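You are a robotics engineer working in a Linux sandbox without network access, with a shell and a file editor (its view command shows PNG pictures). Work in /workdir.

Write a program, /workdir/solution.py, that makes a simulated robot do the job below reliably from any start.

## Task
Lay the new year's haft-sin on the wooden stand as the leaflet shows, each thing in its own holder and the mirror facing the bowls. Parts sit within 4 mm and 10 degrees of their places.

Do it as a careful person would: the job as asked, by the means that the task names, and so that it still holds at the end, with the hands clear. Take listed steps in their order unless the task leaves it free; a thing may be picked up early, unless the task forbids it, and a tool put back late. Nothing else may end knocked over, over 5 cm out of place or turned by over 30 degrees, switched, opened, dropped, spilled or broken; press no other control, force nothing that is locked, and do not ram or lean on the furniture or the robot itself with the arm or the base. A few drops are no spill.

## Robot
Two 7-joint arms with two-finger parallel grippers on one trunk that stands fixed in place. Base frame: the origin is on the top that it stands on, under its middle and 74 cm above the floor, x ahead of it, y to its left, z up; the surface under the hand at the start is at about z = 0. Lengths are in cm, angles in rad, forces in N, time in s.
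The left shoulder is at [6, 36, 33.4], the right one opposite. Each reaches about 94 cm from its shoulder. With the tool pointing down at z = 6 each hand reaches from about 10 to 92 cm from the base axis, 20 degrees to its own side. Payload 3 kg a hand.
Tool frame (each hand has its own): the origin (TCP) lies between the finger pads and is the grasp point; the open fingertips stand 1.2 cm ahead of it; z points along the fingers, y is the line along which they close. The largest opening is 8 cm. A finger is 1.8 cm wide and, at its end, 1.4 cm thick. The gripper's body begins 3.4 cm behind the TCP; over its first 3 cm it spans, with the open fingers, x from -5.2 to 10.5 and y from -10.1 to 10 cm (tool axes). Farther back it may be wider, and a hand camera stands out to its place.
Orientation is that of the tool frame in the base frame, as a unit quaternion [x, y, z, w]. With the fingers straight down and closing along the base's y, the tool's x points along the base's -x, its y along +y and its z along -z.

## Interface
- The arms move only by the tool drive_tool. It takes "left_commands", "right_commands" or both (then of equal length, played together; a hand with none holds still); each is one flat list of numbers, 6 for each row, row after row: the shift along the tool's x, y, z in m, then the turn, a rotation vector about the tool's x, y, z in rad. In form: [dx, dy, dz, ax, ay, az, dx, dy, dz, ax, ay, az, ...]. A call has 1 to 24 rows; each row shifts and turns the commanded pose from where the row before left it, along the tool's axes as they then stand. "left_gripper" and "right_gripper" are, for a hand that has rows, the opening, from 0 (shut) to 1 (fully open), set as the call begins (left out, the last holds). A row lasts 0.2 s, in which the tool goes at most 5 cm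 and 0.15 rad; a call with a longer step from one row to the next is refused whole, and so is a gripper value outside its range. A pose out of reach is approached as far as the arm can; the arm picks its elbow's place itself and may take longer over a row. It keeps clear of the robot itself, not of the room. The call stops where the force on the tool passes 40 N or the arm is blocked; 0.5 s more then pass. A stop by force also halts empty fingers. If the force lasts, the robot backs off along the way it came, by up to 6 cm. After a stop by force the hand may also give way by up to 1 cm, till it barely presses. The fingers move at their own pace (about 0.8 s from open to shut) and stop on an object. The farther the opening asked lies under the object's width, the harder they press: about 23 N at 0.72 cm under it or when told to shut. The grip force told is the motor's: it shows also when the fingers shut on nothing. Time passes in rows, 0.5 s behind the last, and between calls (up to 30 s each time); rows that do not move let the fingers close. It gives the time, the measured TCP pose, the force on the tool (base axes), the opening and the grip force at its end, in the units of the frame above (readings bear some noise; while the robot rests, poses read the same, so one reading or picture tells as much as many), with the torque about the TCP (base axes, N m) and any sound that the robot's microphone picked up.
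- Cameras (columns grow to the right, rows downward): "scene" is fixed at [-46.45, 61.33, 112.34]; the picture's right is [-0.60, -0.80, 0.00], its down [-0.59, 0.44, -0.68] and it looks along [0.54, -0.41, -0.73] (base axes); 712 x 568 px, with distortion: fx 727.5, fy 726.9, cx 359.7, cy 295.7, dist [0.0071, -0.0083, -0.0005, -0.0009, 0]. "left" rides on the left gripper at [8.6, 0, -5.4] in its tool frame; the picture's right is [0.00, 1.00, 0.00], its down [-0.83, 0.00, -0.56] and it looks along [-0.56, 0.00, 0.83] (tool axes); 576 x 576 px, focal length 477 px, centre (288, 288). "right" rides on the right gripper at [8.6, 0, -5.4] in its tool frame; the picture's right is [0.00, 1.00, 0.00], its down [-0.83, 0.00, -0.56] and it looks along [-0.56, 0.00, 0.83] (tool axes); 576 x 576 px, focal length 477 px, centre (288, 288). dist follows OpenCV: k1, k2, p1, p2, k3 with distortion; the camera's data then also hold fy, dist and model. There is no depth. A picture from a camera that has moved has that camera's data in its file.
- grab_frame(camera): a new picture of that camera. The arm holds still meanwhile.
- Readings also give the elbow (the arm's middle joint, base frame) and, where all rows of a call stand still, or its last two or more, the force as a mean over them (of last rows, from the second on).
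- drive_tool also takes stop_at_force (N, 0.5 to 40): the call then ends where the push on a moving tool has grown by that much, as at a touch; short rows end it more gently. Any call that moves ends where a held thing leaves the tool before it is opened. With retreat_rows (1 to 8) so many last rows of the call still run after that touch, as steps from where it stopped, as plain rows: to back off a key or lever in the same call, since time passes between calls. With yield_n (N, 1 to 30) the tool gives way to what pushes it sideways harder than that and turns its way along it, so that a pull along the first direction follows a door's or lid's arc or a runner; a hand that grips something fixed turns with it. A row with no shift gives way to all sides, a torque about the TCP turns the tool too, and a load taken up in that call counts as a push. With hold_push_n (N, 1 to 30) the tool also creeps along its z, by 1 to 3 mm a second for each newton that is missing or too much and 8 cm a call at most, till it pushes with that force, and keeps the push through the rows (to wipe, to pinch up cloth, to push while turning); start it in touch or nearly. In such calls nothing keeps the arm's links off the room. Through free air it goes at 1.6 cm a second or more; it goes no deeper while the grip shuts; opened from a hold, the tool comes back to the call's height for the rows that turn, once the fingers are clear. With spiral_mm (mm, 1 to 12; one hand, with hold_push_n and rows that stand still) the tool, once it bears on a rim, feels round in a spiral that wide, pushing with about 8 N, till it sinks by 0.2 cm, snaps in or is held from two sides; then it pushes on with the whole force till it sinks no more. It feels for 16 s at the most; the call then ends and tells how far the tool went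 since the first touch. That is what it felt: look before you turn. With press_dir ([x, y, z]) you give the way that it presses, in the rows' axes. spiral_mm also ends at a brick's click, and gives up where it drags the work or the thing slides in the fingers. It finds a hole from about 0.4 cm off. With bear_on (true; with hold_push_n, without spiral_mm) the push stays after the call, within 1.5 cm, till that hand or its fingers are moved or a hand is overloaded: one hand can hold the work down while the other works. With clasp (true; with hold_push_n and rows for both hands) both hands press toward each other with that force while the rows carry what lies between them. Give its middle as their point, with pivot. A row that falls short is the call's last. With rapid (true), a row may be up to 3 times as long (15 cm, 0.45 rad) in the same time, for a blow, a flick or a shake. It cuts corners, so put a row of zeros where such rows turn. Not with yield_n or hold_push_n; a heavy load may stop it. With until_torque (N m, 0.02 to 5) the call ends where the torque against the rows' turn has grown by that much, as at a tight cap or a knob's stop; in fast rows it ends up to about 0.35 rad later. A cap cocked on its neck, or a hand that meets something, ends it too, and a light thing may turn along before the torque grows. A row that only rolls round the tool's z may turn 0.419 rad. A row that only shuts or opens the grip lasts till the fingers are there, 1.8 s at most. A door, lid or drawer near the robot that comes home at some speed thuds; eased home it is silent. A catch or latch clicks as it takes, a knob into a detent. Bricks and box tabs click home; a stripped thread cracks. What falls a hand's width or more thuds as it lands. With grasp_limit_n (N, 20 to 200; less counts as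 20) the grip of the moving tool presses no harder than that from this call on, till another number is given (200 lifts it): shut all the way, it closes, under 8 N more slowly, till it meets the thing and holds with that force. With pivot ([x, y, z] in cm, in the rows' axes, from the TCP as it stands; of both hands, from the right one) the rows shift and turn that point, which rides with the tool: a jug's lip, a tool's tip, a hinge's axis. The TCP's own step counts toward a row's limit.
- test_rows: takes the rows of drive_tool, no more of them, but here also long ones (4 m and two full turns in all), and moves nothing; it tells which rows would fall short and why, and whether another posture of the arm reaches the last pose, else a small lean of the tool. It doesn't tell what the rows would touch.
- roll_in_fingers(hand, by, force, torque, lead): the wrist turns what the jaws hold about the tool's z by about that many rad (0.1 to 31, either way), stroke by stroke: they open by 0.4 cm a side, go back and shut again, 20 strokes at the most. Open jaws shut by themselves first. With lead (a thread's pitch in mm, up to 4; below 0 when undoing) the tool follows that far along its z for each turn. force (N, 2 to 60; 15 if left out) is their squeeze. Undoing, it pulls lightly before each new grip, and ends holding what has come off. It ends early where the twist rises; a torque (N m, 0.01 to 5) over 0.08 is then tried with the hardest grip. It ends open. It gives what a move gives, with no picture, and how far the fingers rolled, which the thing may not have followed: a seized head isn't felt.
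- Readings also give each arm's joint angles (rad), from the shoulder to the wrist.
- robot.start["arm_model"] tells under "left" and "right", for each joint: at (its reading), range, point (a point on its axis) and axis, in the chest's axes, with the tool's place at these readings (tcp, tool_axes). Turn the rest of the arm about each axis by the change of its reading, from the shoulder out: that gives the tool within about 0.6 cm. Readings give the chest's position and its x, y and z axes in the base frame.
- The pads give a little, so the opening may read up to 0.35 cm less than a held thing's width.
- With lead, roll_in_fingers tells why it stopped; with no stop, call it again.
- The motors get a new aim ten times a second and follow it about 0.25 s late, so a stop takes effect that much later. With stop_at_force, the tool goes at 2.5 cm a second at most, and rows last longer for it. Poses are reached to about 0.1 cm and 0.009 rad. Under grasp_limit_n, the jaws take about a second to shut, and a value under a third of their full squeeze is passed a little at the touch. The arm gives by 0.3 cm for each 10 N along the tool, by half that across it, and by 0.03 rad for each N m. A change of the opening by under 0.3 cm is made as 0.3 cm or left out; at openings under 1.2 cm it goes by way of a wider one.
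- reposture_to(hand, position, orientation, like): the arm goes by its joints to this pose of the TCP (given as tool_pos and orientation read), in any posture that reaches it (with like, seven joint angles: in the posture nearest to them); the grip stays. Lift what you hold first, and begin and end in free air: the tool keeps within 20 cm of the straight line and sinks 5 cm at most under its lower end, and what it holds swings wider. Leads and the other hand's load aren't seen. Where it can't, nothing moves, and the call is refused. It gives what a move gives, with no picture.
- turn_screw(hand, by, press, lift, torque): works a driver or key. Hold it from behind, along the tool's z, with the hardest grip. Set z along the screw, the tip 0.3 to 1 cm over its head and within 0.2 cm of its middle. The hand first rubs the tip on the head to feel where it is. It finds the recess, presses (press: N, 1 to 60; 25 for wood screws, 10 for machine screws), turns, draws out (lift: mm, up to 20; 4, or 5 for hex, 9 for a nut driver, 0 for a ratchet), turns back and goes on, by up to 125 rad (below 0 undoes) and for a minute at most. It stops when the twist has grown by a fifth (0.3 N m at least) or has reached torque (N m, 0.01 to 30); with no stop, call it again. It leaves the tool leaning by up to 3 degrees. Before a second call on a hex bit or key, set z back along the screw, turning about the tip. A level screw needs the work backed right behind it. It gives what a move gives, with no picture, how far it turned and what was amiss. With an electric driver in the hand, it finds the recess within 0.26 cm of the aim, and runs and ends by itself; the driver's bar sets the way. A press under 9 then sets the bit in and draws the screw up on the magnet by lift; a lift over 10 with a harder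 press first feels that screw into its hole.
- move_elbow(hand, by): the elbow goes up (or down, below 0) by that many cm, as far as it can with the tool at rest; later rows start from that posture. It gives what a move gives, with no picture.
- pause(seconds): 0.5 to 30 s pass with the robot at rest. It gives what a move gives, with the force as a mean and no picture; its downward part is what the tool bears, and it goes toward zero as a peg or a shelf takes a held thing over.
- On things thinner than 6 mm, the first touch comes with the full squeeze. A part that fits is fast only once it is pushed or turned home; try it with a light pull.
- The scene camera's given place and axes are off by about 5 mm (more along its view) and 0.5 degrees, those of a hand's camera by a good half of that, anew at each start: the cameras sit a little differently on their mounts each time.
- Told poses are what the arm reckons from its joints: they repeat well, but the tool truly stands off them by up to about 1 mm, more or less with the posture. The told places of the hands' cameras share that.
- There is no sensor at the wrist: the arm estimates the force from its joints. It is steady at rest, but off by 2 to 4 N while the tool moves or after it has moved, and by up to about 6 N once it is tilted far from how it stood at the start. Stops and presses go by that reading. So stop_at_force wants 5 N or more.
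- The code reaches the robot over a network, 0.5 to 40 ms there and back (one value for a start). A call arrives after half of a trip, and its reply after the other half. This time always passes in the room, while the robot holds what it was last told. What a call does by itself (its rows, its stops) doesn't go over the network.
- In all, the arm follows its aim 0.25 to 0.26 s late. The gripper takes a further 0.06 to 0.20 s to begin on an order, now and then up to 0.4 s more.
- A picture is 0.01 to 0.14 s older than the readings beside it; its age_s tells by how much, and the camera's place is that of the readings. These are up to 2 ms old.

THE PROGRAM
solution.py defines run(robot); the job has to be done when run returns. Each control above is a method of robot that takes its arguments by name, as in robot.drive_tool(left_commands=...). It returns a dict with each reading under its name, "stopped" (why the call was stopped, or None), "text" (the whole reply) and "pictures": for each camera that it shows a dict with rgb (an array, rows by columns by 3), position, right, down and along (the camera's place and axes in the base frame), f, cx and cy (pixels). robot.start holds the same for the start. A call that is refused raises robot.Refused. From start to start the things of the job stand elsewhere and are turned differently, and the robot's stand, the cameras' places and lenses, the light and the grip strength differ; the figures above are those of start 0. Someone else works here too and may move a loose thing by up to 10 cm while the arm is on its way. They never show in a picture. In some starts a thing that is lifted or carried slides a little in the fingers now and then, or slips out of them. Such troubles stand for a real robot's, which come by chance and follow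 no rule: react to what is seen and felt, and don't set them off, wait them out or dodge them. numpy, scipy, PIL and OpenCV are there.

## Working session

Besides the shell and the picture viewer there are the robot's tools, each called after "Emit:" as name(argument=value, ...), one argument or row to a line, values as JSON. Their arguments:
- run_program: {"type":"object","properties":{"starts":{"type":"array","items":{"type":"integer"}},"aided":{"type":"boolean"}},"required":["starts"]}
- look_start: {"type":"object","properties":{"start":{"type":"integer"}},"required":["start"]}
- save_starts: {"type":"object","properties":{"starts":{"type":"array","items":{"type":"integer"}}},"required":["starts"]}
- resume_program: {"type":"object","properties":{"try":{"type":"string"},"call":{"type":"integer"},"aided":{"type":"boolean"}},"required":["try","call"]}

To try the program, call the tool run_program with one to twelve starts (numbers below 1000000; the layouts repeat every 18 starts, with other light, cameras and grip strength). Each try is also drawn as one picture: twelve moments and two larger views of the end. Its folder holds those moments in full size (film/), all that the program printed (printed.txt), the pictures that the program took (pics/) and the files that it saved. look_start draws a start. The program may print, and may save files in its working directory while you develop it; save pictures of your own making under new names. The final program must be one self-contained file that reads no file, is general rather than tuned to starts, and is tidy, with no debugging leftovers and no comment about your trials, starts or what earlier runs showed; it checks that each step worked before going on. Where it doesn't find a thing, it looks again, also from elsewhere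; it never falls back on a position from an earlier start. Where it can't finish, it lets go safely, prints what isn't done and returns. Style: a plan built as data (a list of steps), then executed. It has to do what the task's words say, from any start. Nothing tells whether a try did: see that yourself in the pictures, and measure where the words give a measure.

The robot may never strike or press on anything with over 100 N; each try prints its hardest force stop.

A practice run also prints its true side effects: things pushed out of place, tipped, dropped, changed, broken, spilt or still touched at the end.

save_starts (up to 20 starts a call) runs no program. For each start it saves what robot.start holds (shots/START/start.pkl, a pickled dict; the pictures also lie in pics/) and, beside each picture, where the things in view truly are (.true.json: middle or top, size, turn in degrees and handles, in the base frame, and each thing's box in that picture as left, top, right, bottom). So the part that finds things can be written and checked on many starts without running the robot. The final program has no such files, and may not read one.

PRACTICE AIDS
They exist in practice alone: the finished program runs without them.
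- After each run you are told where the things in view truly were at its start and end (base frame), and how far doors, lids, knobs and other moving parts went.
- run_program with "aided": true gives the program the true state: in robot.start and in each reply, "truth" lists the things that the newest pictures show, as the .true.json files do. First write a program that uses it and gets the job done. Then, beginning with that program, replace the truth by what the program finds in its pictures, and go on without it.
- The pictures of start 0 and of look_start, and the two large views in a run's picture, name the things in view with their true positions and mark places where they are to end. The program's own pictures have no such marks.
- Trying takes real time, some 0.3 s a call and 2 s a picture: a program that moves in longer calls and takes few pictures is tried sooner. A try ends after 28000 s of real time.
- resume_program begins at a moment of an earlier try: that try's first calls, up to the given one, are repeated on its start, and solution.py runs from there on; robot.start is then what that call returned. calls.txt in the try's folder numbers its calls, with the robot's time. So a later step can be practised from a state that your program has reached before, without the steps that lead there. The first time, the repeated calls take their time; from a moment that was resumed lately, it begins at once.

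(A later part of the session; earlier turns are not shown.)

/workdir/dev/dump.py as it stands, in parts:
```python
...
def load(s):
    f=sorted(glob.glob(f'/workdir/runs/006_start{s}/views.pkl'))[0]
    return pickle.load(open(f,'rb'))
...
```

```bash
cd /workdir/dev && cat p3_sight.py p4_find.py
```

```text
# ------------------------------------------------------------------------------ measuring in pictures

EDGE = 0.05                        # least step of the log brightness over a pixel that is an edge
OFFSET_STEP = 0.5                  # pixels between the samples across an outline
CELL, MAP_CORNER, MAP_CELLS = 0.5, (-15.0, -95.0), (210, 380)      # the map of the table
CHANCE = np.random.default_rng(0).uniform(-1, 1, (1500, 6)) * (np.arange(1500) > 0)[:, None]


class View:
    """One picture of a hand's camera."""

    def __init__(self, arm, picture):
        self.arm, self.told = arm, camera_frame(picture)
        self.tool = self.told @ np.linalg.inv(arm.camera_mount)
        self.focal, self.centre = picture["f"], np.array([picture["cx"], picture["cy"]]) - 0.5
        self.fingers = np.split(moved(self.tool, finger_points(arm.gap)), 2)
        self.rgb = picture["rgb"].astype(np.float32)
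        self.log = cv2.GaussianBlur(np.log(self.rgb + 20), (0, 0), 0.7)
        self.glare = self.rgb.min(2) > 235
        tint = np.log(cv2.GaussianBlur(self.rgb, (0, 0), 0.8) + 8)
        table = ((np.ptp(tint, axis=2) < 0.4) & (self.rgb.max(2) < 250) & (self.rgb.min(2) > 60)
                 & (self.mask() > 0))
        if table.mean() > 0.1:
            arm.white = np.median(tint[table][::7], axis=0)
        red, green, blue = np.moveaxis(tint - arm.white, 2, 0)
        self.saturation, self.hue = cv2.cartToPolar(red - green, green - blue, angleInDegrees=True)
        self.brightness = (red + green + blue) / 3
        self.colours = {}

    @property
    def frame(self):
        return self.told @ self.arm.camera_fix

    def colour(self, name):
        """One where the picture has this colour, else zero."""
        if name not in self.colours:
            hue, leeway, (dull, vivid), (dark, bright) = COLOURS[name]
            self.colours[name] = ((np.abs((self.hue - hue + 180) % 360 - 180) <= leeway)
                                  & (self.saturation >= dull) & (self.saturation <= vivid)
                                  & (self.brightness >= dark) & (self.brightness <= bright)
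                                  ).astype(np.float32)
        return self.colours[name]

    def project(self, points, frame=None):
        frame = self.frame if frame is None else frame
        local = (points - frame[:3, 3]) @ frame[:3, :3]
        return local[..., :2] / np.maximum(local[..., 2:], 0.5) * self.focal + self.centre

    def telling(self, colour):
        """Where the picture can tell this colour: glare looks pale, whatever lies under it."""
        return ~self.glare | (COLOURS[colour][3][1] >= 1)

    def mask(self, shapes=()):
        """One where neither the fingers nor these convex shapes are in the way, else zero."""
        mask = np.pad(np.ones(np.array(self.rgb.shape[:2]) - 4, np.float32), 2)
        for i, shape in enumerate([*self.fingers, *shapes]):
            if ((shape - self.frame[:3, 3]) @ self.frame[:3, 2]).max() > 1:
                hull = cv2.convexHull(self.project(shape).astype(np.int32))
                cv2.fillConvexPoly(mask, hull, 0)
                cv2.polylines(mask, [hull], True, 0, 15 if i < 2 else 3)
        return mask

    def mask_for(self, thing, things, heap=True):
        """The mask that leaves out what stands between the camera and the thing."""
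        def away(other):
            return np.linalg.norm(other.place[:2] - self.frame[:2, 3]) - 0.5 * other.kind.hull[:, 2].max()
        nearer = [other for other in things if other is not thing and not other.kind.floor
                  and (thing.kind.floor or away(other) < away(thing))]
        return self.mask([moved(other.frame, other.kind.hull) for other in nearer if other.kind.grip]
                         + [moved(thing.frame, shape) for shape in thing.kind.heap if heap])

    def shows(self, thing, things=()):
        """The share of the thing that is in the picture and not behind something."""
        mask = self.mask_for(thing, things, heap=False)
        return sample(mask, self.project(moved(thing.frame, thing.kind.hull))).mean()

    def laid_flat(self, image, z):
        """The image as it falls on the cells of the table's map, at height z."""
        lens = np.array([[self.focal, 0, self.centre[0]], [0, self.focal, self.centre[1]], [0, 0, 1]])
        cells = np.c_[(0, CELL, 0), (CELL, 0, 0), (*MAP_CORNER, z) - self.frame[:3, 3]]
        flat = cv2.warpPerspective(image, lens @ self.frame[:3, :3].T @ cells, MAP_CELLS[::-1],
                                   flags=cv2.INTER_LINEAR | cv2.WARP_INVERSE_MAP)
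        return flat * float(z < self.frame[2, 3] - 2)

    def outline(self, frame, shapes, spacing=4):
        """Points of the shapes, in their own frame, along their outlines; and the normals there."""
        points, normals = [], []
        for shape in shapes:
            pixels = self.project(moved(frame, shape))
            order = cv2.convexHull(pixels.astype(np.float32), returnPoints=False)[:, 0]
            sides = pixels[np.roll(order, -1)] - pixels[order]
            lengths = np.linalg.norm(sides, axis=1)
            ends = np.cumsum(lengths)
            at = np.linspace(0, ends[-1], int(np.clip(ends[-1] / spacing, 12, 400)), endpoint=False)
            side = np.searchsorted(ends, at, "right")
            rest = ((ends[side] - at) / lengths[side])[:, None]
            points.append(shape[order][side] * rest + shape[np.roll(order, -1)][side] * (1 - rest))
            normals.append(sides[side, ::-1] * (1, -1) / lengths[side, None])
        return np.vstack(points), np.vstack(normals)

    def edges(self, pixels, normals, reach, mask, vivid):
        """The strength of edges across an outline, up to reach pixels to either side."""
        offsets = np.arange(-reach - OFFSET_STEP, reach + 1.5 * OFFSET_STEP, OFFSET_STEP)
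        spots = pixels[:, None] + offsets[:, None] * normals[:, None]
        along = normals[:, None, ::-1] * (1, -1)
        shades = sample(self.log, np.array([spots - along, spots, spots + along]))
        shades = vivid * shades + (vivid ** -0.5 - vivid) * shades.mean(-1, keepdims=True)
        before, after, shades = shades[0], shades[2], shades.mean(0)
        across = np.linalg.norm(shades[:, 2:] - shades[:, :-2], axis=2)
        strength = np.maximum(across - np.linalg.norm(after - before, axis=2)[:, 1:-1] / 2, 0)
        return np.where(sample(mask, spots[:, 1:-1]) > 0.99, strength, np.nan)


def sample(image, pixels):
    """The image at these places; zero outside it."""
    flat = pixels.reshape(-1, 2).astype(np.float32)
    table = np.pad(flat, ((0, -len(flat) % 1024), (0, 0))).reshape(-1, 1024, 2)
    values = cv2.remap(image, table, None, cv2.INTER_LINEAR).reshape(-1, *image.shape[2:])
    return values[:len(flat)].reshape(pixels.shape[:-1] + image.shape[2:])


def nearest_edges(strength, reach):
    """For each row of strengths the offset of the edge that it most likely means, or nan."""
    offsets = np.linspace(-reach, reach, strength.shape[1])[1:-1]
    low, mid, high = strength[:, :-2], strength[:, 1:-1], strength[:, 2:]
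    worth = np.where((mid >= low) & (mid > high) & (mid > EDGE), mid, 0)
    best = np.argmax(worth * np.exp(-(offsets / reach) ** 2), 1)
    low, mid, high, worth = (part[np.arange(len(best)), best] for part in (low, mid, high, worth))
    fine = OFFSET_STEP / 2 * (low - high) / np.minimum(low - 2 * mid + high, -1e-6)
    return np.where(worth > 0, offsets[best] + fine, np.nan)


@dataclass
class Fit:
    frame: np.ndarray
    agreed: float                  # share of the outline in view that lies on an edge
    seen: float                    # share of the outline that is in view


def nudged(frame, pivot, change):
    """The frame shifted and turned about a pivot pose, in that pose's axes."""
    return pivot @ pose(change[:3], change[3:6]) @ np.linalg.inv(pivot) @ frame


def fit_outline(views, masks, kind, frame, spread, pivot=None, camera_spread=None):
    """Move a frame till the outlines of this kind of thing lie on the edges in the views.

    spread tells how far it may be off along and about the axes of the pivot; with
    camera_spread the place of the views' camera on its hand is corrected too.
    """
    pivot = frame if pivot is None else pivot
    arm, first_fix = views[0].arm, views[0].arm.camera_fix
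    scale = np.r_[spread, np.zeros(6) if camera_spread is None else camera_spread]
    loose = np.flatnonzero(scale)

    def placed(values):
        change = np.zeros(12)
        change[loose] = values * scale[loose]
        return nudged(frame, pivot, change), pose(change[6:9], change[9:])

    def linearised(values, reach):
        """Edge strengths across all outlines, and how each value shifts the outlines."""
        trials = [placed(values + step) for step in np.vstack([0 * values, 0.01 * np.eye(len(values))])]
        strengths, slopes = [], []
        for view, mask in zip(views, masks):
            points, normals = view.outline(trials[0][0], kind.outlines)
            pixels = np.array([view.project(moved(at, points), view.frame @ fix) for at, fix in trials])
            strengths.append(view.edges(pixels[0], normals, reach, mask, kind.vivid))
            slopes.append(((pixels[1:] - pixels[0]) * normals).sum(2).T / 0.01)
        return np.vstack(strengths), np.vstack(slopes)

    values = np.zeros(len(loose))
    for width in (1.5, 0.5, 0.2) if camera_spread is None else ():
        slopes = linearised(values, 1)[1]
        reach = int(np.clip(width * np.percentile(np.abs(slopes).sum(1), 80), 2, 60))
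        strength = np.minimum(np.nan_to_num(linearised(values, reach)[0], nan=EDGE / 2), 3 * EDGE)
        strength = cv2.GaussianBlur(strength, (0, 1), 0.5 + reach / 12)
        every = -(-len(slopes) // 300)
        trials = width * CHANCE[:, :len(values)]
        columns = np.rint((trials @ slopes[::every].T + reach) / OFFSET_STEP).astype(int)
        worth = strength[np.arange(0, len(slopes), every), np.clip(columns, 0, strength.shape[1] - 1)]
        values = values + trials[np.argmax(worth.mean(1) * (1 - 0.02 * np.square(values + trials).sum(1)))]
    for reach in (2, 2, 2) if camera_spread is None else (10, 8, 6, 4, 3, 2, 2, 2):
        strength, slopes = linearised(values, reach)
        offsets = nearest_edges(strength, reach)
        found = ~np.isnan(offsets)
        step = np.zeros(len(values))
        for _ in range(4):
            weight = 0.5 / (1 + np.square((offsets[found] - slopes[found] @ step) / (reach / 4)))
            weighted = slopes[found].T * weight
            step = np.linalg.solve(weighted @ slopes[found] + np.eye(len(values)),
                                   weighted @ offsets[found] - values)
        values = values + step
    frame, fix = placed(values)
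    arm.camera_fix = first_fix @ fix
    in_view = ~np.isnan(strength).any(1)
    on_edge = np.abs(offsets - slopes @ step)[in_view] < 1.0
    return Fit(frame, on_edge.sum() / max(in_view.sum(), 20), in_view.mean())


# ------------------------------------------------------------------------------ finding things

FOUND = 0.4                        # the least quality of a sighting that counts


def likely_frames(views, masks, kind, count):
    """The places on the table where the kind's colours match best, with how well they do."""
    shares = {}
    for colour, points in kind.marks.items():
        for z in np.unique(points[:, 2]):
            hits = 0
            for view, mask in zip(views, masks):
                known = mask * view.telling(colour)
                hits = hits + view.laid_flat(np.dstack([view.colour(colour) * known, known]), z)
            shares[colour, z] = (hits[..., 0] + 0.03) / (hits[..., 1] + 0.1)
    headings = [0.0] if kind.round else np.arange(-180, 180, 5) * DEG
    scores = np.ones((len(headings), *MAP_CELLS), np.float32)
    for score, yaw in zip(scores, headings):
        for colour, points in kind.marks.items():
            cells = np.rint(moved(pose(turn=(0, 0, yaw)), points)[:, :2] / CELL).astype(int)
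            share = sum(np.roll(shares[colour, z], -cell, (0, 1)) for cell, z in zip(cells, points[:, 2]))
            score *= (share / len(points)) ** (1 / len(kind.marks))
    best = scores.max(0)
    standing_out = cv2.GaussianBlur(best, (0, 0), 1) - 0.6 * cv2.GaussianBlur(best, (0, 0), 4 / CELL)
    frames = []
    for _ in range(count):
        row, column = np.unravel_index(np.argmax(standing_out), MAP_CELLS)
        if standing_out[row, column] < 0.15:
            break
        place = (MAP_CORNER[0] + row * CELL, MAP_CORNER[1] + column * CELL, 0)
        frames.append(pose(place, (0, 0, headings[np.argmax(scores[:, row, column])])))
        cv2.circle(standing_out, (int(column), int(row)), int(3 / CELL), 0, -1)
    return frames


def likeness(view, thing):
    """How well the colours at the thing's marks bear it out: 0 to 1, or None if they are hidden."""
    kind, shares = thing.kind, []
    for colour, points in kind.marks.items():
        pixels = view.project(moved(thing.frame, points))
        known = sample(view.mask() * view.telling(colour), pixels) > 0.99
        if known.mean() < 0.3:
            return None
        shares.append(min(1.0, 1.2 * sample(view.colour(colour), pixels)[known].mean()))
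    rough = np.abs(np.diff(sample(view.brightness, pixels)[known])).mean()
    unlike = max(0.0, kind.rough[0] - rough, rough - kind.rough[1])
    return np.prod(shares) ** (1 / len(shares)) / (1 + (unlike / 0.04) ** 2)


def measured(view, thing, things, spread, pivot=None):
    """The thing as its outline in this view places it."""
    others = [other for other in things if other is not thing]
    fit = fit_outline([view], [view.mask_for(thing, others)], thing.kind, thing.frame, spread, pivot)
    seen = replace(thing, frame=fit.frame)
    seen.quality = (likeness(view, seen) or 0) * min(1.0, fit.agreed / 0.7) * min(1.0, fit.seen / 0.35)
    if seen.kind.round and len(seen.kind.marks) == 1:
        points, normals = view.outline(seen.frame, [seen.kind.hull])
        outside = view.project(moved(seen.frame, points)) + 3 * normals
        spill = sample(view.colour(*seen.kind.marks), outside).mean()
        seen.quality *= np.clip(1.1 - 2 * spill, 0, 1)
    return seen


def turned_away(views, mirror):
    """Whether the views show the mirror's dark back on the side where its glass should be."""
    points = moved(mirror.frame, grid([0], np.linspace(-3, 3, 5), [5, 7, 9, 11]))
    votes = 0.0
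    for view in views:
        toward = view.frame[:3, 3] - points.mean(0)
        back = sample(view.colour("plum") * view.mask(), view.project(points)).mean()
        votes -= (back > 0.7) * (toward @ mirror.frame[:3, 0]) / np.linalg.norm(toward)
    return votes > 0.25


def floor_under(place, things):
    """The height of what is there to stand on."""
    return max([0.0] + [thing.kind.floor for thing in things
                        if thing.solids()[0].distance(np.array([*place[:2], 1.0])) < -0.5])


def sightings(views, name, things):
    """Things of this kind that the views may show, the likeliest first."""
    kind = KINDS[name]
    deceiving = [moved(thing.frame, thing.kind.hull) for thing in things
                 if thing.name in ("leaflet", "mirror") and kind.round]
    found = []
    for frame in likely_frames(views, [view.mask(deceiving) for view in views], kind, kind.count + 3):
        guess = Thing(name, shifted(frame, UP * floor_under(frame[:3, 3], things) * (kind.grip > 0)))
        spread = (1, 1, 0, 0, 0, 0) if kind.round else (1.2, 1.2, 0, 0, 0, 4 * DEG)
        showing = sorted(views, key=lambda view: -(likeness(view, guess) or 0))[:3]
        for view in showing:
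            if likeness(view, guess):
                found.append(measured(view, guess, things, spread))
                found[-1].quality *= view.shows(found[-1]) ** 2 if kind.grip else 1
    return sorted(found, key=lambda thing: -thing.quality)


def find(views, names, things):
    """The best sightings of these kinds, no two in the same place nor in one that is taken."""
    found = []
    for thing in sorted((one for name in names for one in sightings(views, name, things)),
                        key=lambda one: -one.quality):
        rivals = [other for other in things + found if (other.kind.grip > 0) == (thing.kind.grip > 0)]
        if (thing.quality > FOUND and sum(other.name == thing.name for other in rivals) < thing.kind.count
                and all(np.linalg.norm((other.place - thing.place)[:2]) > 3 for other in rivals)):
            found.append(thing)
    return found
```

```bash
cd /workdir/dev && cat p5_route.py p6_job.py
```

```text
# ------------------------------------------------------------------------------ planning a transfer

TRAVEL_HEIGHT = 30.0               # of the empty hand, over everything on the table
ENTRY = 6.0                        # the last stretch to a grasp goes along the fingers
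PLAY = 1.5                         # how much wider than the thing the jaws open
HAND_ROOM, LINK_ROOM, CARRY_ROOM = 0.35, 1.0, 1.8      # the least clearances
CARRY_STEPS = 10
LEAN_COST = 4.0                    # for each rad of lean


@dataclass
class Route:
    """How one arm takes a thing from where it stands to its goal."""
    arm: Arm
    joints: np.ndarray             # the posture over the thing
    carry: np.ndarray              # stances from over the thing to over the goal
    path: np.ndarray               # all the tool's poses, from over the thing to clear of the goal
    cost: float


def grasp_stances(frame, kind, yaws, lean):
    stances = np.array([(*(frame[:3, 3] + kind.grip * frame[:3, 2]), yaw, lean) for yaw in yaws])
    stances[:, :3] -= kind.short * tool_pose(stances)[:, :3, 2]
    return stances


def backed(tool, by):
    return shifted(tool, -by * tool[..., :3, 2])


def at_height(tool, z):
    return shifted(tool, np.multiply.outer(z - tool[..., 2, 3], UP))


def way_out(tool):
    """Poses (..., n, 4, 4) that take an open hand from a grasp to the travel height."""
    entry = backed(tool, ENTRY)
    heights = np.linspace(entry[..., 2, 3], TRAVEL_HEIGHT, 4)
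    return np.stack([backed(tool, ENTRY / 2), *[at_height(entry, z) for z in heights]], -3)


def skyline(solids):
    """For each cell of the table's map, the height that keeps clear of the solids."""
    rows, columns = (corner + CELL * np.arange(count) for corner, count in zip(MAP_CORNER, MAP_CELLS))
    heights = np.full(MAP_CELLS, CARRY_ROOM)
    for solid in solids:
        centre, size = solid.frame[:3, 3], np.linalg.norm(solid.half[:2]) + solid.grown + CARRY_ROOM
        near = np.ix_(np.abs(rows - centre[0]) < size, np.abs(columns - centre[1]) < size)
        top = centre[2] + solid.half[-1] + solid.grown
        if 0 < top and 2 * centre[2] - top < TRAVEL_HEIGHT:
            over = solid.distance(grid(rows[near[0]], columns[near[1]], centre[2:])) < CARRY_ROOM
            heights[near] = np.maximum(heights[near], (top + CARRY_ROOM) * over.reshape(heights[near].shape))
    return heights


def carries(arm, starts, ends, load, heights):
    """The lowest level ways between stances, round the arm's foot or nearer to it."""
    foot = complex(*arm.chain.shoulder[:2])
    first, last = (stances[:, 0] + 1j * stances[:, 1] - foot for stances in (starts, ends))
    part = np.linspace(0, 1, 3 * CARRY_STEPS + 1)[:, None]
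    straight = first + part * (last - first)
    arc = (abs(first) + part * (abs(last) - abs(first))) * np.exp(
        1j * (np.angle(first) + part * (np.angle(last) - np.angle(first))))
    ways = []
    for bulge in (arc, straight, straight * (1 - part * (1 - part))):
        way = np.swapaxes(starts + part[..., None] * (ends - starts), 0, 1)
        way[..., 0], way[..., 1], way[..., 2] = (bulge.T + foot).real, (bulge.T + foot).imag, 0
        points = moved(tool_pose(way), load)
        cells = np.clip(np.rint((points[..., :2] - MAP_CORNER) / CELL).astype(int), 0, np.array(MAP_CELLS) - 1)
        needed = (heights[cells[..., 0], cells[..., 1]] - points[..., 2]).max((1, 2))
        way[..., 2] = np.maximum(needed, np.maximum(starts[:, 2], ends[:, 2]) + 3)[:, None]
        ways.append(way[:, ::3])
    ways = np.array(ways)
    return ways[np.argmin(ways[:, :, 0, 2] + np.arange(3)[:, None], 0), np.arange(len(starts))]


def squeeze(room, least, ample):
    """What it costs to have only this much room: nothing if it is ample, endless under the least."""
    return np.where(room < least, np.inf, 3 * np.clip((ample - room) / (ample - least), 0, 1) ** 2)


def roomy_stances(frame, kind, lean, solids):
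    """The stances at which the open hand fits round a thing, and what their tightness costs."""
    yaws = np.arange(-180, 180, 4) * DEG if kind.round else np.array([-90, 90]) * DEG
    stances = grasp_stances(frame, kind, yaws + heading(frame), lean)
    room = np.min([clearance(moved(backed(tool_pose(stances), by), hand_points(kind.width + PLAY)), solids)
                   for by in np.linspace(0, ENTRY, 3)], 0)
    sectors = np.array_split(np.arange(len(yaws)), min(18, len(yaws)))
    best = [sector[np.argmax(room[sector])] for sector in sectors if room[sector].max() > HAND_ROOM]
    return stances[best], squeeze(room[best], HAND_ROOM, 1.6)


def footholds(arm, stances, costs, solids):
    """The postures in which the arm reaches the stances: each one's stance, joints and cost."""
    index, q = arm.chain.postures(tool_pose(stances))
    costs = costs[index] + 2 * arm.chain.strain(q) + squeeze(arm.chain.link_clearance(q, solids), LINK_ROOM, 5)
    return stances[index], q, costs


def routes_with(arm, thing, goal, picks, places, solids, heights):
    """The routes that one arm has between roomy stances of one lean."""
    kind, chain = thing.kind, arm.chain
    picks, pick_q, pick_cost = footholds(arm, *picks, solids)
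    places, place_q, place_cost = footholds(arm, *places, solids)
    costs = pick_cost[:, None] + place_cost + 0.3 * np.abs(pick_q[:, None] - place_q).sum(2)
    if not kind.round:
        costs[np.cos(places[:, 3] - picks[:, 3:4] - heading(goal) + heading(thing.frame)) < 0] = np.inf
    order = np.argsort(costs, None)[:np.isfinite(costs).sum()]
    for batch in range(0, min(len(order), 240), 40):
        load = np.vstack([hand_points(kind.width)[::2], moved(
            np.linalg.inv(tool_pose(picks[0])) @ thing.frame, np.vstack([kind.hull[::7], (0, 0, 0)]))])
        i, j = np.tile(np.unravel_index(order[batch:batch + 40], costs.shape), 2)
        starts, ends = picks[i], places[j]
        turn = wrapped(ends[:, 3] - starts[:, 3])
        ends[:, 3] = starts[:, 3] + turn - 2 * np.pi * np.sign(turn) * (np.arange(len(i)) >= len(i) / 2)
        carry = carries(arm, starts, ends, load, heights)
        grasp, release = tool_pose(starts)[:, None], tool_pose(ends)[:, None]
        rising, rises = chain.follow(pick_q[i], way_out(grasp[:, 0]))
        onward = np.concatenate([tool_pose(carry), release, way_out(release[:, 0])], 1)
        carrying, arrives = chain.follow(pick_q[i], onward)
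        q = np.concatenate([rising, carrying], 1)
        good = np.flatnonzero(rises & arrives & (carry[:, 0, 2] < TRAVEL_HEIGHT + 5))
        if len(good):
            cost = (costs[i, j][good] + 2 * chain.strain(q[good]).max(1) + 0.15 * carry[good, 0, 2]
                    + squeeze(chain.link_clearance(q[good], solids).min(1), LINK_ROOM, 5)
                    + LEAN_COST * (kind.leans[0] * DEG - picks[0, 4]))
            path = np.concatenate([way_out(grasp[:, 0])[:, -4::-1], grasp, onward[:, :-3], onward[:, -1:]], 1)
            found = [Route(arm, rising[k, -1], carry[k], path[k], c) for k, c in zip(good, cost) if c < np.inf]
            if found:
                return found
    return []


def plan_routes(arms, thing, goal, things):
    """The ways to bring the thing to the goal, the best first."""
    standing = ROOM + [solid for other in things if other is not thing for solid in other.solids()]
    heights = skyline(standing + [solid for arm in arms for solid in arm.chain.foot])
    routes = []
    for lean in np.array(thing.kind.leans) * DEG:
        if routes and min(route.cost for route in routes) < 5 + LEAN_COST * (thing.kind.leans[0] * DEG - lean):
            break
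        picks, places = (roomy_stances(frame, thing.kind, lean, standing) for frame in (thing.frame, goal))
        for arm, idle in zip(arms, arms[::-1]):
            if len(picks[0]) and len(places[0]):
                solids = standing + idle.chain.solids(idle.parked)
                routes += routes_with(arm, thing, goal, picks, places, solids, heights)
    return sorted(routes, key=lambda route: route.cost)


# ------------------------------------------------------------------------------ doing the job

# Views of the table, for the left hand and mirrored for the right: target, distance, yaw, lean.
SURVEY = [((50, 16, 0), 58, 0, -15), ((18, 18, 0), 55, 0, -45), ((18, 56, 0), 55, 40, -35),
          ((50, 52, 0), 58, 10, -15)]
STAND_VIEWS = [(70, -22), (0, -5), (-90, -15), (-160, -28)]
SEARCH = [((x, y, 0), 45, yaw, lean) for x in (10, 35, 58) for y in (6, 28, 52, 70)
          for yaw, lean in ((-60, -15), (60, -55))]
FIXTURES = ("stand", "leaflet", "rack", "egg rest")
MOVABLE = [name for name, kind in KINDS.items() if kind.grip]
HOVER = 2.5                        # of a foot over its holder, where both are measured
TOUCH = 6.0                        # N
SEAT_TRIES = [(0, 0), (0, 0), (1, 0), (-1, 0), (0, 1), (0, -1), (2, 0), (-2, 0), (0, 2), (0, -2)]
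ATTEMPTS = 5


class Job:
    def __init__(self, robot):
        self.robot, self.things = robot, []
        readings = dict(robot.start)
        self.arms = [Arm(robot, readings, side) for side in ("left", "right")]

    # -------------------------------------------------------------------------- the empty hand

    def named(self, name):
        return next((thing for thing in self.things if thing.name == name), None)

    def obstacles(self, arm):
        idle = self.arms[arm is self.arms[0]]
        unknown = [] if self.named("leaflet") else [box((45, 80), (-90, 90), (0, 27))]
        return (ROOM + unknown + idle.chain.solids(idle.joints)
                + [solid for thing in self.things for solid in thing.solids()])

    def room_along(self, arm, postures):
        """How much room the whole arm has in each of these postures."""
        solids = self.obstacles(arm)
        hand = clearance(moved(arm.chain.forward(postures)[0], hand_points(8.0)[::2]), solids)
        return np.minimum(hand, arm.chain.link_clearance(postures, solids))

    def rise(self, arm, height=TRAVEL_HEIGHT):
        if arm.tool[2, 3] < height - 1:
            arm.move([at_height(arm.tool, height)])

    def travel(self, arm, q):
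        """Take the empty hand to a posture, over everything on the table."""
        self.rise(arm)
        start = arm.joints
        if np.abs(start - q).max() < 0.03:
            return
        high = [np.r_[one[0], arm.parked[1:6], one[6]] for one in (start, (start + q) / 2, q)]
        ways = [np.vstack([np.linspace(a, b, int(np.abs(a - b).max() / 0.08) + 2)[1:]
                           for a, b in zip(stops, stops[1:])])
                for stops in ([start, q], [start, high[1], q], [start, high[0], high[2], q])]
        ends = min(self.room_along(arm, np.array([start, q])).min(), 4.0)
        rooms = [min(self.room_along(arm, way).min(), ends - 0.5) for way in ways]
        if max(rooms) < min(1.0, ends - 0.5):
            raise Trouble(f"the {arm.side} arm has no free way")
        arm.swing(ways[np.argmax(rooms)])

    def park(self, arm):
        self.travel(arm, arm.parked)

    def take_over(self, arm):
        self.park(self.arms[arm is self.arms[0]])

    # -------------------------------------------------------------------------- looking

    def picture(self, arm):
        arm.call("pause", seconds=0.5)
        return View(arm, self.robot.grab_frame(camera=arm.side)["pictures"][arm.side])

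    def look_at(self, arm, target, distance, yaw, lean):
        """A list with the view from there, or an empty one if the arm can't get there."""
        self.take_over(arm)
        postures = arm.chain.postures(viewpoint(target, distance, yaw * arm.sign * DEG, lean * DEG)[None])[1]
        for q in postures[self.room_along(arm, postures) > 2] if len(postures) else ():
            try:
                self.travel(arm, q)
            except Trouble:
                continue
            return [self.picture(arm)]
        return []

    def sweep(self, arm, outlooks):
        return [view for target, *rest in outlooks
                for view in self.look_at(arm, np.array(target) * (1, arm.sign, 1), *rest)]

    def calibrate(self, arm):
        """Look at the stand from all round, and set the hand's camera right by its holders."""
        stand = self.named("stand")
        views = [view for yaw, lean in STAND_VIEWS
                 for view in self.look_at(arm, stand.place + STAND_TOP * UP, 42, yaw, lean)]
        fit = fit_outline(views, [view.mask() for view in views], stand.kind, stand.frame,
                          (1, 1, 0, 0, 0, 2 * DEG), camera_spread=(0.3, 0.3, 0.5, 0.01, 0.01, 0.01))
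        if len(views) < 2 or fit.agreed < 0.6:
            raise Trouble("the stand's holders could not be made out")
        stand.frame = fit.frame
        return views

    def missing(self, names):
        return [name for name in names
                if sum(thing.name == name for thing in self.things) < KINDS[name].count]

    def add_found(self, views):
        for names in [*[[name] for name in FIXTURES], ["mirror"], MOVABLE]:
            self.things += find(views, self.missing(names), self.things)

    def survey(self):
        """Find the stand and everything round it."""
        for arm in self.arms:
            self.rise(arm, 40)
        for arm in sorted(self.arms, key=lambda arm: -arm.sign * arm.tool[1, 3]):
            self.park(arm)
        views = [view for arm in self.arms for view in self.sweep(arm, SURVEY)]
        self.things = find(views, ["stand"], [])
        for arm in self.arms[::-1]:
            if not self.things:
                views += self.sweep(arm, SEARCH[8:12])
                self.things = find(views, ["stand"], [])
        if not self.things:
            raise Trouble("the stand was not found")
        for arm in self.arms[::-1]:
            views += self.calibrate(arm)
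        self.add_found(views)
        mirror = self.named("mirror")
        if mirror:
            mirror.frame = mirror.frame @ pose(turn=np.pi * UP * (mirror.frame[0, 0] < 0))
            mirror.frame = mirror.frame @ pose(turn=np.pi * UP * turned_away(views, mirror))

    def search(self, name, near=None):
        """Look over the table from many sides till a thing of this kind shows."""
        outlooks = [(arm, outlook) for arm in self.arms for outlook in SEARCH]
        if near is not None:
            outlooks.sort(key=lambda one: np.linalg.norm(np.array(one[1][0]) * (1, one[0].sign, 1) - near))
        for arm, outlook in outlooks:
            self.add_found(self.sweep(arm, [outlook]))
            if not self.missing([name]):
                return
        raise Trouble(f"the {name} was not found")

    def refresh(self, view):
        """Bring the loose things up to date with a view; gives those that it should show but doesn't."""
        unsure = [thing for thing in self.things if thing.kind.grip and not thing.holder]
        gone = []
        for thing in unsure[:]:
            if view.shows(thing, self.things) > 0.7:
                seen = measured(view, thing, self.things, standing_spread(thing, 0.5))
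                if seen.quality > FOUND:
                    thing.frame = seen.frame
                    unsure.remove(thing)
                else:
                    gone.append(thing)
        sure = [thing for thing in self.things if thing not in unsure]
        for seen in find([view], {thing.name for thing in unsure} | set(self.missing(MOVABLE)), sure):
            thing = min((thing for thing in unsure if thing.name == seen.name), default=None,
                        key=lambda thing: np.linalg.norm(thing.place - seen.place))
            if thing is None:
                self.things.append(seen)
            elif thing in gone or np.linalg.norm(thing.place - seen.place) < 13:
                thing.frame = seen.frame @ pose(turn=np.pi * UP * (seen.frame[:3, 0] @ thing.frame[:3, 0] < 0))
                gone = [other for other in gone if other is not thing]
        return gone

    # -------------------------------------------------------------------------- moving a thing

    def goal(self, holder):
        return self.named("stand").frame @ pose((HOLDERS[holder].x, HOLDERS[holder].y, STAND_TOP))

    def line_up(self, thing, goal):
        """Bring a hand over the thing in a posture from which it can reach the goal."""
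        tried = 0
        for _ in range(4):
            planned = {other: other.place.copy() for other in self.things}
            for route in plan_routes(self.arms, thing, goal, self.things)[tried:tried + 4]:
                self.take_over(route.arm)
                self.travel(route.arm, route.joints)
                if route.arm.can_follow(route.path):
                    break
            else:
                return None
            if thing in self.refresh(self.picture(route.arm)):
                self.things.remove(thing)
                self.search(thing.name, thing.place)
                raise Trouble(f"the {thing.name} was not where it had been seen")
            if all(other in planned and np.linalg.norm(other.place - planned[other]) < 1
                   for other in self.things):
                return route
        raise Trouble(f"the things round the {thing.name} keep moving")

    def pick(self, route, thing):
        """Grasp the thing; gives its frame in the tool's."""
        arm, kind = route.arm, thing.kind
        yaw, lean = route.carry[0, 3:]

        def grasp():
            turn = 0 if kind.round else wrapped(2 * (heading(thing.frame) + np.pi / 2 - yaw)) / 2
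            return tool_pose(grasp_stances(thing.frame, kind, [yaw + turn], lean)[0])

        entry = backed(grasp(), ENTRY)
        arm.move([at_height(entry, TRAVEL_HEIGHT), entry], gap=kind.width + PLAY)
        seen = measured(self.picture(arm), thing, self.things, standing_spread(thing, 0.4))
        if seen.quality < FOUND:
            raise Trouble(f"the {thing.name} is not under the hand")
        thing.frame = seen.frame
        arm.move([backed(grasp(), ENTRY - 1)])
        if arm.drive([grasp()], stop_at_force=10):
            raise Trouble(f"the fingers met something at the {thing.name}")
        arm.set_gap(0)
        held = np.linalg.inv(arm.tool) @ thing.frame
        held = shifted(held, (0, -(held[:3, 3] + kind.grip * held[:3, 2])[1], 0))
        self.check_grip(arm, thing)
        return held

    def check_grip(self, arm, thing):
        if not 0.6 * thing.kind.width < arm.gap < thing.kind.width + 0.4:
            raise Trouble(f"the fingers do not hold the {thing.name}")

    def carry(self, route, thing, held):
        arm = route.arm
        way = tool_pose(route.carry)
        arm.move([at_height(arm.tool, way[0, 2, 3])], stride=1.5)
        self.check_grip(arm, thing)
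        arm.move(way, stride=3.0, swing=0.1)
        self.check_grip(arm, thing)

    def sight_in_hand(self, arm, thing, held, holder):
        """Measure the held thing and the holder in one picture; gives both frames."""
        view = self.picture(arm)
        thing.frame = view.tool @ held
        pivot = pose(view.tool[:3, 3], heading(view.tool @ pose(turn=np.pi / 2 * UP)) * UP)
        pivot = pivot @ pose(turn=np.pi / 2 * UP)
        seen = measured(view, thing, [], thing.kind.slide, pivot)
        thing.frame = seen.frame
        stand, goal = self.named("stand"), self.goal(holder)
        here = measured(view, stand, self.things, (0.15, 0.15, 0.08, 0, 0, 0.2 * DEG), goal)
        return np.linalg.inv(view.tool) @ thing.frame, here.frame @ np.linalg.inv(stand.frame) @ goal

    def seat(self, route, thing, held, holder):
        """Lower the thing into its holder, and feel that it stands on the bottom."""
        arm, top = route.arm, HOLDERS[holder].top - STAND_TOP
        planned = tool_pose(route.carry[-1])
        goal = self.goal(holder)
        for aside in SEAT_TRIES:
            arm.move([tool_for(planned, held, shifted(goal, (top + HOVER) * UP), thing.kind)], stride=2.0)
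            held, goal = self.sight_in_hand(arm, thing, held, holder)
            aim = goal @ pose((*np.multiply(aside, thing.kind.leeway), 0))
            seated = tool_for(planned, held, aim, thing.kind)
            for _ in range(2):
                arm.move([shifted(seated, (top + 0.6) * UP)], stride=0.8)
            touched = arm.drive([shifted(seated, -0.5 * UP)], stride=0.15, stop_at_force=TOUCH)
            self.check_grip(arm, thing)
            thing.frame = arm.tool @ held
            if touched and thing.place[2] < goal[2, 3] + min(top / 2, 0.6):
                return
            arm.move([shifted(arm.tool, 1.0 * UP)])
        raise Trouble(f"the {thing.name} does not go into the {holder}")

    def let_go(self, arm, thing):
        arm.set_gap(thing.kind.width + PLAY)
        arm.move([backed(arm.tool, ENTRY)], stride=1.0)

    def sits(self, view, thing, holder):
        stand, goal = self.named("stand"), self.goal(holder)
        seen = measured(view, thing, self.things, (0.3, 0.3, 0.15, *thing.kind.slide[4:5] * 2, 0))
        thing.frame = seen.frame
        return (seen.quality > FOUND and np.linalg.norm(seen.place - goal[:3, 3]) < 0.4
                and tilt(seen.frame) < 7 * DEG)

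    def transfer(self, thing, holder):
        route = self.line_up(thing, self.goal(holder))
        if route is None:
            raise Trouble(f"no arm can bring the {thing.name} to the {holder}")
        held = self.pick(route, thing)
        self.carry(route, thing, held)
        self.seat(route, thing, held, holder)
        self.let_go(route.arm, thing)
        thing.holder = holder
        self.sits(self.picture(route.arm), thing, holder)

    def lay(self, name, holder):
        if not any(thing.name == name and not thing.holder for thing in self.things):
            self.search(name)
        thing = min((thing for thing in self.things if thing.name == name and not thing.holder),
                    key=lambda thing: np.linalg.norm(thing.place - self.goal(holder)[:3, 3]))
        self.transfer(thing, holder)


def standing_spread(thing, across):
    """How a thing that stands may differ from where it was last seen."""
    if thing.name == "mirror":
        return across, across, 0, 0, 4 * DEG, 3 * DEG
    return across, across, 0, 0, 0, 0


def tool_for(planned, held, goal, kind):
    """The tool pose, turned like the planned one, that sets what it holds upright at the goal."""
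    if kind.round:
        axis = (planned @ held)[:3, 2]
        tool = pose(turn=np.cross(axis, UP) / np.sinc(np.arccos(min(axis[2], 1)) / np.pi)) @ planned
        return shifted(tool, goal[:3, 3] - (tool @ held)[:3, 3])
    return goal @ np.linalg.inv(held)


def run(robot):
    job = Job(robot)
    job.survey()
    for step in PLAN:
        job.lay(step["thing"], step["holder"])
    for arm in job.arms:
        job.park(arm)
```

```bash
cd /workdir/dev && cat tracer.py devlib.py dump.py build.sh; cat ../solution.py; ls ../runs/007_start4
```

```text
# dev-only tracing of hs.Job
import sys,pickle,traceback,time,numpy as np,cv2
sys.path.insert(0,'/workdir/dev')
import hs
from hs import *
from devlib import NAMES,draw,vec
LOG=open('trace.txt','w'); VIEWS=[]; STATE={'truth':[]}
def say(*a): print(*a,file=LOG,flush=True)
class Spy:
    def __init__(s,r): s._r=r; s.start=r.start; s.Refused=r.Refused
    def __getattr__(s,n):
        f=getattr(s._r,n)
        def g(**k):
            r=f(**k)
            if n=='grab_frame': STATE['truth']=r.get('truth') or []; STATE['pic']=r['pictures'][k['camera']]
            if n=='test_rows' and 'fall short' in r['text']: say('   test_rows:',r['text'][:300].replace('\n',' '))
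            if r.get('time'): STATE['t']=r['time']
            if r.get('stopped'): say('   stopped',n,r['stopped'][:150])
            return r
        return g
def true_err(th):
    c=th.frame[:3,3]+th.frame[:3,2]*{'mirror':8.3,'candle':5.5}.get(th.name,0)
    tr=[t for t in STATE['truth'] if NAMES.get(t['name'])==th.name]
    if not tr: return ''
    t=min(tr,key=lambda t:np.linalg.norm(np.array(t['centre'])-c))
    return 'err %s truetilt %s'%(np.r_[c[:2]-t['centre'][:2],th.place[2]-t['foot_top_z'][0]],t['tilt'])
def wrap(cls,name,before=None,after=None):
    f=getattr(cls,name)
    def g(*a,**k):
        if before: before(*a,**k)
        r=f(*a,**k)
        if after: after(r,*a,**k)
        return r
    setattr(cls,name,g)
def keep(v,job,arm):
    v.n=len(VIEWS); VIEWS.append(dict(side=arm.side,pic=STATE['pic'],gap=arm.gap,mount=arm.camera_mount,fix=arm.camera_fix.copy(),truth=STATE['truth'],fits=[],things=[(t.name,t.frame.copy(),t.holder) for t in job.things],tool=arm.tool))
wrap(Job,'picture',after=keep)
def meas(r,view,thing,things,spread,pivot=None):
    caller=sys._getframe(2).f_code.co_name
    if caller not in('sightings','refresh'):
        VIEWS[view.n]['fits'].append((caller,r.name,thing.frame.copy(),r.frame.copy()))
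        d=vec(np.linalg.inv(thing.frame if pivot is None else pivot)@r.frame@np.linalg.inv(thing.frame)@(thing.frame if pivot is None else pivot))
        say(f'   v{view.n} {caller} {r.name} q{r.quality:.2f} change {d} tilt {tilt(r.frame)/DEG:.1f}',true_err(r) if r.name!='stand' else '')
wrap(hs,'measured',after=meas)
wrap(Job,'survey',after=lambda r,job:say('survey t',STATE['t'],[(t.name,round(t.quality,2)) for t in job.things if t.quality<.7],'missing',job.missing(KINDS),vec(job.named('stand').frame),*[vec(a.camera_fix) for a in job.arms]))
wrap(Job,'lay',before=lambda job,n,h:say('LAY',n,h,'t',STATE['t']))
wrap(Job,'search',before=lambda job,*a:say('  SEARCH',a))
wrap(Job,'line_up',after=lambda r,job,th,g:say('  route',r and (r.arm.side,r.carry[0],r.carry[-1],round(r.cost,1))))
wrap(Job,'pick',after=lambda r,job,route,th:say('  held',vec(r)[:3],'gap',route.arm.gap))
def drove(r,arm,path,**k):
    if k.get('stop_at_force') or k.get('stride',4)<1: say('   drive',k,'miss',arm.tool[:3,3]-path[-1][:3,3],turn_between(path[-1],arm.tool)/DEG,'F',arm.readings[arm.side+'_ft_force'],'gap',arm.gap)
wrap(Arm,'drive',after=drove)
oi=Trouble.__init__
def ti(s,*a): say('  TROUBLE',*a); oi(s,*a)
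Trouble.__init__=ti
def run(robot):
    t0=time.process_time()
    try: hs.run(Spy(robot))
    except Exception: say(traceback.format_exc()); print(traceback.format_exc()[-600:])
    say('END t',STATE.get('t'),'cpu',time.process_time()-t0); pickle.dump(VIEWS,open('views.pkl','wb'))
import pickle,sys,glob,cv2,numpy as np,time
sys.path.insert(0,'/workdir/dev')
import hs
from hs import *
from dump import load,sheet
np.set_printoptions(precision=2,suppress=True,linewidth=170)
NAMES={'sumac bowl':'sumac','samanu bowl':'samanu','coin bowl':'coins','oleaster bowl':'oleaster','vinegar bowl':'vinegar','garlic bowl':'garlic','wheatgrass bowl':'wheatgrass','small apple':'apple','brass mirror':'mirror','red taper candle':'candle','blue wooden egg':'blue egg','yellow wooden egg':'yellow egg','leaflet':'leaflet','candle holder':'rack','egg rest':'egg rest','wooden stand':'stand'}
class FakeArm:
    def __init__(s,side,tool,pic):
        s.side=side; s.gap=8.0; s.camera_fix=np.eye(4); s.camera_mount=np.linalg.inv(tool)@camera_frame(pic); s.white=np.full(3,5.2,"f4")
def views_of(s):
    L=load(s); arms={}; V=[]
    for v in L:
        if v['side'] not in arms: arms[v['side']]=FakeArm(v['side'],v['tool'],v['pic'])
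        w=View(arms[v['side']],v['pic']); w.tag=v['tag']; w.truth=v['truth']; V.append(w)
    T=[]
    for v in L:
        for x in v['truth']:
            if not any(x['name']==t['name'] and np.allclose(x['centre'],t['centre'],atol=.5) for t in T): T.append(x)
    return arms,V,pickle.load(open("/workdir/dev/lay.pkl","rb"))[s%18]
def draw(v,items,scale=1,crop=None,mask=None):
    im=v.rgb.astype("u1")
    if mask is not None: im[mask<.5]//=2
    im=cv2.resize(im,None,fx=scale,fy=scale,interpolation=cv2.INTER_CUBIC); allp=[]
    for frame,shapes in items:
        p,n=v.outline(frame,shapes,3); uv=(v.project(moved(frame,p))+.5)*scale-.5; allp.append(uv)
        for u in uv:
            if abs(u).max()<5000: cv2.circle(im,(int(round(u[0])),int(round(u[1]))),0 if scale<2 else 1,(255,0,255),-1)
    if crop:
        uv=np.vstack(allp); c=(uv.min(0)+uv.max(0))/2
        im=cv2.getRectSubPix(im,(crop,crop),(float(int(c[0])),float(int(c[1]))))
    return im
def vec(F): return np.r_[F[:3,3],Rotation.from_matrix(F[:3,:3]).as_rotvec()/DEG]
def true_frame(t):
    n=NAMES[t['name']]; F=pose((t['centre'][0],t['centre'][1],t['foot_top_z'][0]),(0,0,(t['yaw']+90)*DEG if not KINDS[n].round else 0))
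    if n=='leaflet': F=F@pose((-9.65,0,0))
    return F
def calibrated(s):
    FX=pickle.load(open('/workdir/dev/fx.pkl','rb')); arms,V,T=views_of(s)
    for side in arms: arms[side].camera_fix=FX[s,side]
    return arms,V,pickle.load(open("/workdir/dev/lay.pkl","rb"))[s%18]
def old_views(run):
    B=pickle.load(open(f'/workdir/runs/{run}_start12/log.pkl','rb')); fx=np.load('/workdir/dev/ba1.npy'); out=[]
    for b in B:
        if b['cam']=='scene': out.append(None); continue
        st=b['st']; side=b['cam']; tool=pose(st[side+'_tool_pos'],Rotation.from_quat(st[side+'_orientation']).as_rotvec())
        a=FakeArm(side,tool,b['pic']); f=fx[:6] if side=='right' else fx[6:12]; a.camera_fix=pose(f[:3],f[3:]); a.gap=st[side+'_finger_gap']
        out.append(View(a,b['pic']))
    return out
import pickle,sys,glob,cv2,numpy as np
def load(s):
    f=sorted(glob.glob(f'/workdir/runs/006_start{s}/views.pkl'))[0]
    return pickle.load(open(f,'rb'))
def sheet(ims,cols,scale,out,rot=True):
    ims=[cv2.resize(i[::-1,::-1] if rot else i,None,fx=scale,fy=scale,interpolation=cv2.INTER_AREA if scale<1 else cv2.INTER_CUBIC) for i in ims]
    h=max(i.shape[0] for i in ims); w=max(i.shape[1] for i in ims)
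    rows=-(-len(ims)//cols); S=np.zeros((rows*h,cols*w,3),np.uint8)
    for k,i in enumerate(ims): S[k//cols*h:k//cols*h+i.shape[0],k%cols*w:k%cols*w+i.shape[1]]=i
    cv2.imwrite(out,S[...,::-1])
if __name__=='__main__':
    L=load(int(sys.argv[1])); sheet([v['pic']['rgb'] for v in L],4,0.7,'a.png')
#!/bin/bash
cd /workdir/dev; cat p[0-9]_*.py > hs.py
import sys; sys.path.insert(0,'/workdir/dev')
from tracer import run
calls.txt
film
film.png
pics
printed.txt
solution.py
trace.txt
views.pkl
```

```bash
cd /workdir/runs/007_start4; tail -12 calls.txt | cut -c1-420; tail -22 trace.txt | cut -c1-260; ls film
```

```text
177 211.7 s drive_tool
178 216.9 s drive_tool
179 218.0 s drive_tool
180 220.0 s drive_tool
181 221.0 s pause
182 221.0 s grab_frame
183 223.6 s drive_tool
184 225.8 s reposture_to
185 225.8 s test_rows
186 226.8 s pause
187 226.8 s grab_frame
188 229.3 s drive_tool
    try: hs.run(Spy(robot))
         ~~~~~~^^^^^^^^^^^^
  File "/workdir/dev/hs.py", line 1367, in run
    job.lay(step["thing"], step["holder"])
    ~~~~~~~^^^^^^^^^^^^^^^^^^^^^^^^^^^^^^^
  File "/workdir/dev/tracer.py", line 31, in g
    r=f(*a,**k)
  File "/workdir/dev/hs.py", line 1344, in lay
    self.transfer(thing, holder)
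    ~~~~~~~~~~~~~^^^^^^^^^^^^^^^
  File "/workdir/dev/hs.py", line 1332, in transfer
    held = self.pick(route, thing)
  File "/workdir/dev/tracer.py", line 31, in g
    r=f(*a,**k)
  File "/workdir/dev/hs.py", line 1259, in pick
    arm.move([at_height(entry, TRAVEL_HEIGHT), entry], gap=kind.width + PLAY)
    ~~~~~~~~^^^^^^^^^^^^^^^^^^^^^^^^^^^^^^^^^^^^^^^^^^^^^^^^^^^^^^^^^^^^^^^^^
  File "/workdir/dev/hs.py", line 552, in move
    raise Trouble(f"the {self.side} hand did not arrive: {stopped or f'{miss:.1f} cm short'}")
hs.Trouble: the left hand did not arrive: stopped in row 7 (left hand): the arm was blocked (forearm on something outside); the commanded pose is now the measured one

END t 229.3 cpu 15.065192531000001
00_0s.png
01_18s.png
02_29s.png
03_46s.png
04_64s.png
05_88s.png
06_102s.png
07_121s.png
08_143s.png
09_171s.png
10_195s.png
11_229s.png
```

View /workdir/runs/007_start4/film/11_229s.png

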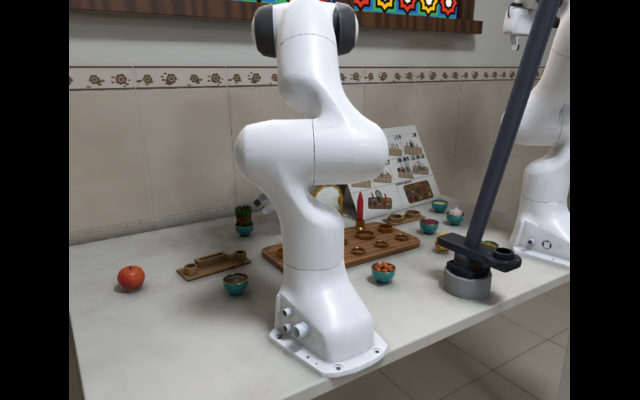

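```bash
cd /workdir/runs/007_start4; grep -n "route\|LAY" trace.txt | cut -c1-200; python3 -c "
import pickle,numpy as np
np.set_printoptions(precision=2,suppress=True)
V=pickle.load(open('views.pkl','rb')); print(len(V)); print(V[-1]['tool'])
for n,f,h in V[-1]['things']: print(n,f[:3,3],h)
"
```

```text
2:LAY mirror slot t 73.4
3:  route ('left', array([43.41, 43.84, 19.6 , -1.45,  0.  ]), array([41.36,  9.98, 19.6 , -1.57,  0.  ]), np.float64(4.1))
44:LAY candle left socket t 139.5
45:  route ('left', array([41.15, 36.6 , 14.  , -0.35,  0.  ]), array([40.94, 21.48, 14.  , -0.77,  0.  ]), np.float64(3.9))
74:LAY candle right socket t 188.2
75:  route ('left', array([39.65, 49.6 , 17.26,  0.35,  0.  ]), array([40.97, -1.52, 17.26, -0.7 ,  0.  ]), np.float64(4.3))
86:LAY wheatgrass back middle ring t 221.0
87:  route ('left', array([58.65, 27.39, 19.92, -1.75, -1.01]), array([34.03,  9.7 , 19.92, -2.44, -1.01]), np.float64(4.0))
103:    held = self.pick(route, thing)
107:    arm.move([at_height(entry, TRAVEL_HEIGHT), entry], gap=kind.width + PLAY)
37
[[ 0.09  0.98  0.15 57.78]
 [ 0.52 -0.17  0.84 22.34]
 [ 0.85  0.   -0.53 30.01]
 [ 0.    0.    0.    1.  ]]
stand [33.36  9.97  0.  ] None
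leaflet [ 50.77 -28.97   0.  ] None
rack [41.99 43.65  0.  ] None
egg rest [ 43.08 -21.55   0.  ] None
mirror [41.17 10.11  1.76] slot
apple [41.13 62.47  0.  ] None
vinegar [ 42.4  -37.03   0.  ] None
samanu [26.28 43.65  0.  ] None
candle [40.61 21.58  1.79] left socket
yellow egg [ 17.73 -11.27   0.  ] None
blue egg [54.46  1.69  0.  ] None
wheatgrass [58.73 27.81  0.  ] None
sumac [ 29.45 -18.98   0.  ] None
garlic [ 30.68 -31.33   0.  ] None
candle [40.7  -1.57  1.76] right socket
oleaster [13.13 13.16  0.  ] None
coins [  8.88 -18.44   0.  ] None
```

```bash
cd /workdir; cat > solution.py <<'E'
import pickle
def run(robot):
    r=robot.pause(seconds=0.5)
    p=robot.grab_frame(camera='scene')['pictures']['scene']
    pickle.dump(dict(r={k:v for k,v in r.items() if k not in('truth','text')},scene=p,start={k:v for k,v in robot.start.items() if k not in('truth','text')}),open('st.pkl','wb'))
    print(r['left_joint angles'],r['left_tool_pos'],r['left_elbow'])
E
python3 -c "
import pickle,numpy as np
np.set_printoptions(precision=2,suppress=True)
s=pickle.load(open('shots/0/start.pkl','rb'))
for side in ('left','right'):
    m=s['arm_model'][side]
    for k in m: print(side,k,np.array(m[k]).round(2).tolist())
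"
```

```text
left at [-0.05, -0.28, 0.02, 2.46, 0.01, 0.96, -0.04]
left range [[-2.86, 2.86], [-1.73, 1.73], [-2.86, 2.86], [0.1, 3.04], [-2.86, 2.86], [-0.58, 3.12], [-3.65, 2.08]]
left point [[6.0, 36.0, 0.0], [6.0, 36.0, 0.0], [-2.65, 35.55, 30.39], [5.28, 35.82, 32.65], [41.44, 37.15, 17.37], [41.44, 37.15, 17.37], [50.24, 37.49, 6.67]]
left axis [[0.0, 0.0, -1.0], [-0.05, 1.0, 0.0], [0.27, 0.01, -0.96], [-0.03, 1.0, 0.0], [-0.82, -0.03, 0.57], [-0.04, 1.0, -0.0], [-0.0, 0.0, 1.0]]Traceback (most recent call last):
  File "<string>", line 7, in <module>
    for k in m: print(side,k,np.array(m[k]).round(2).tolist())
                             ~~~~~~~~~~~~~~~~~~~~^^^
numpy._core._exceptions._UFuncOutputCastingError: Cannot cast ufunc 'multiply' output from dtype('float64') to dtype('bool') with casting rule 'same_kind'
```

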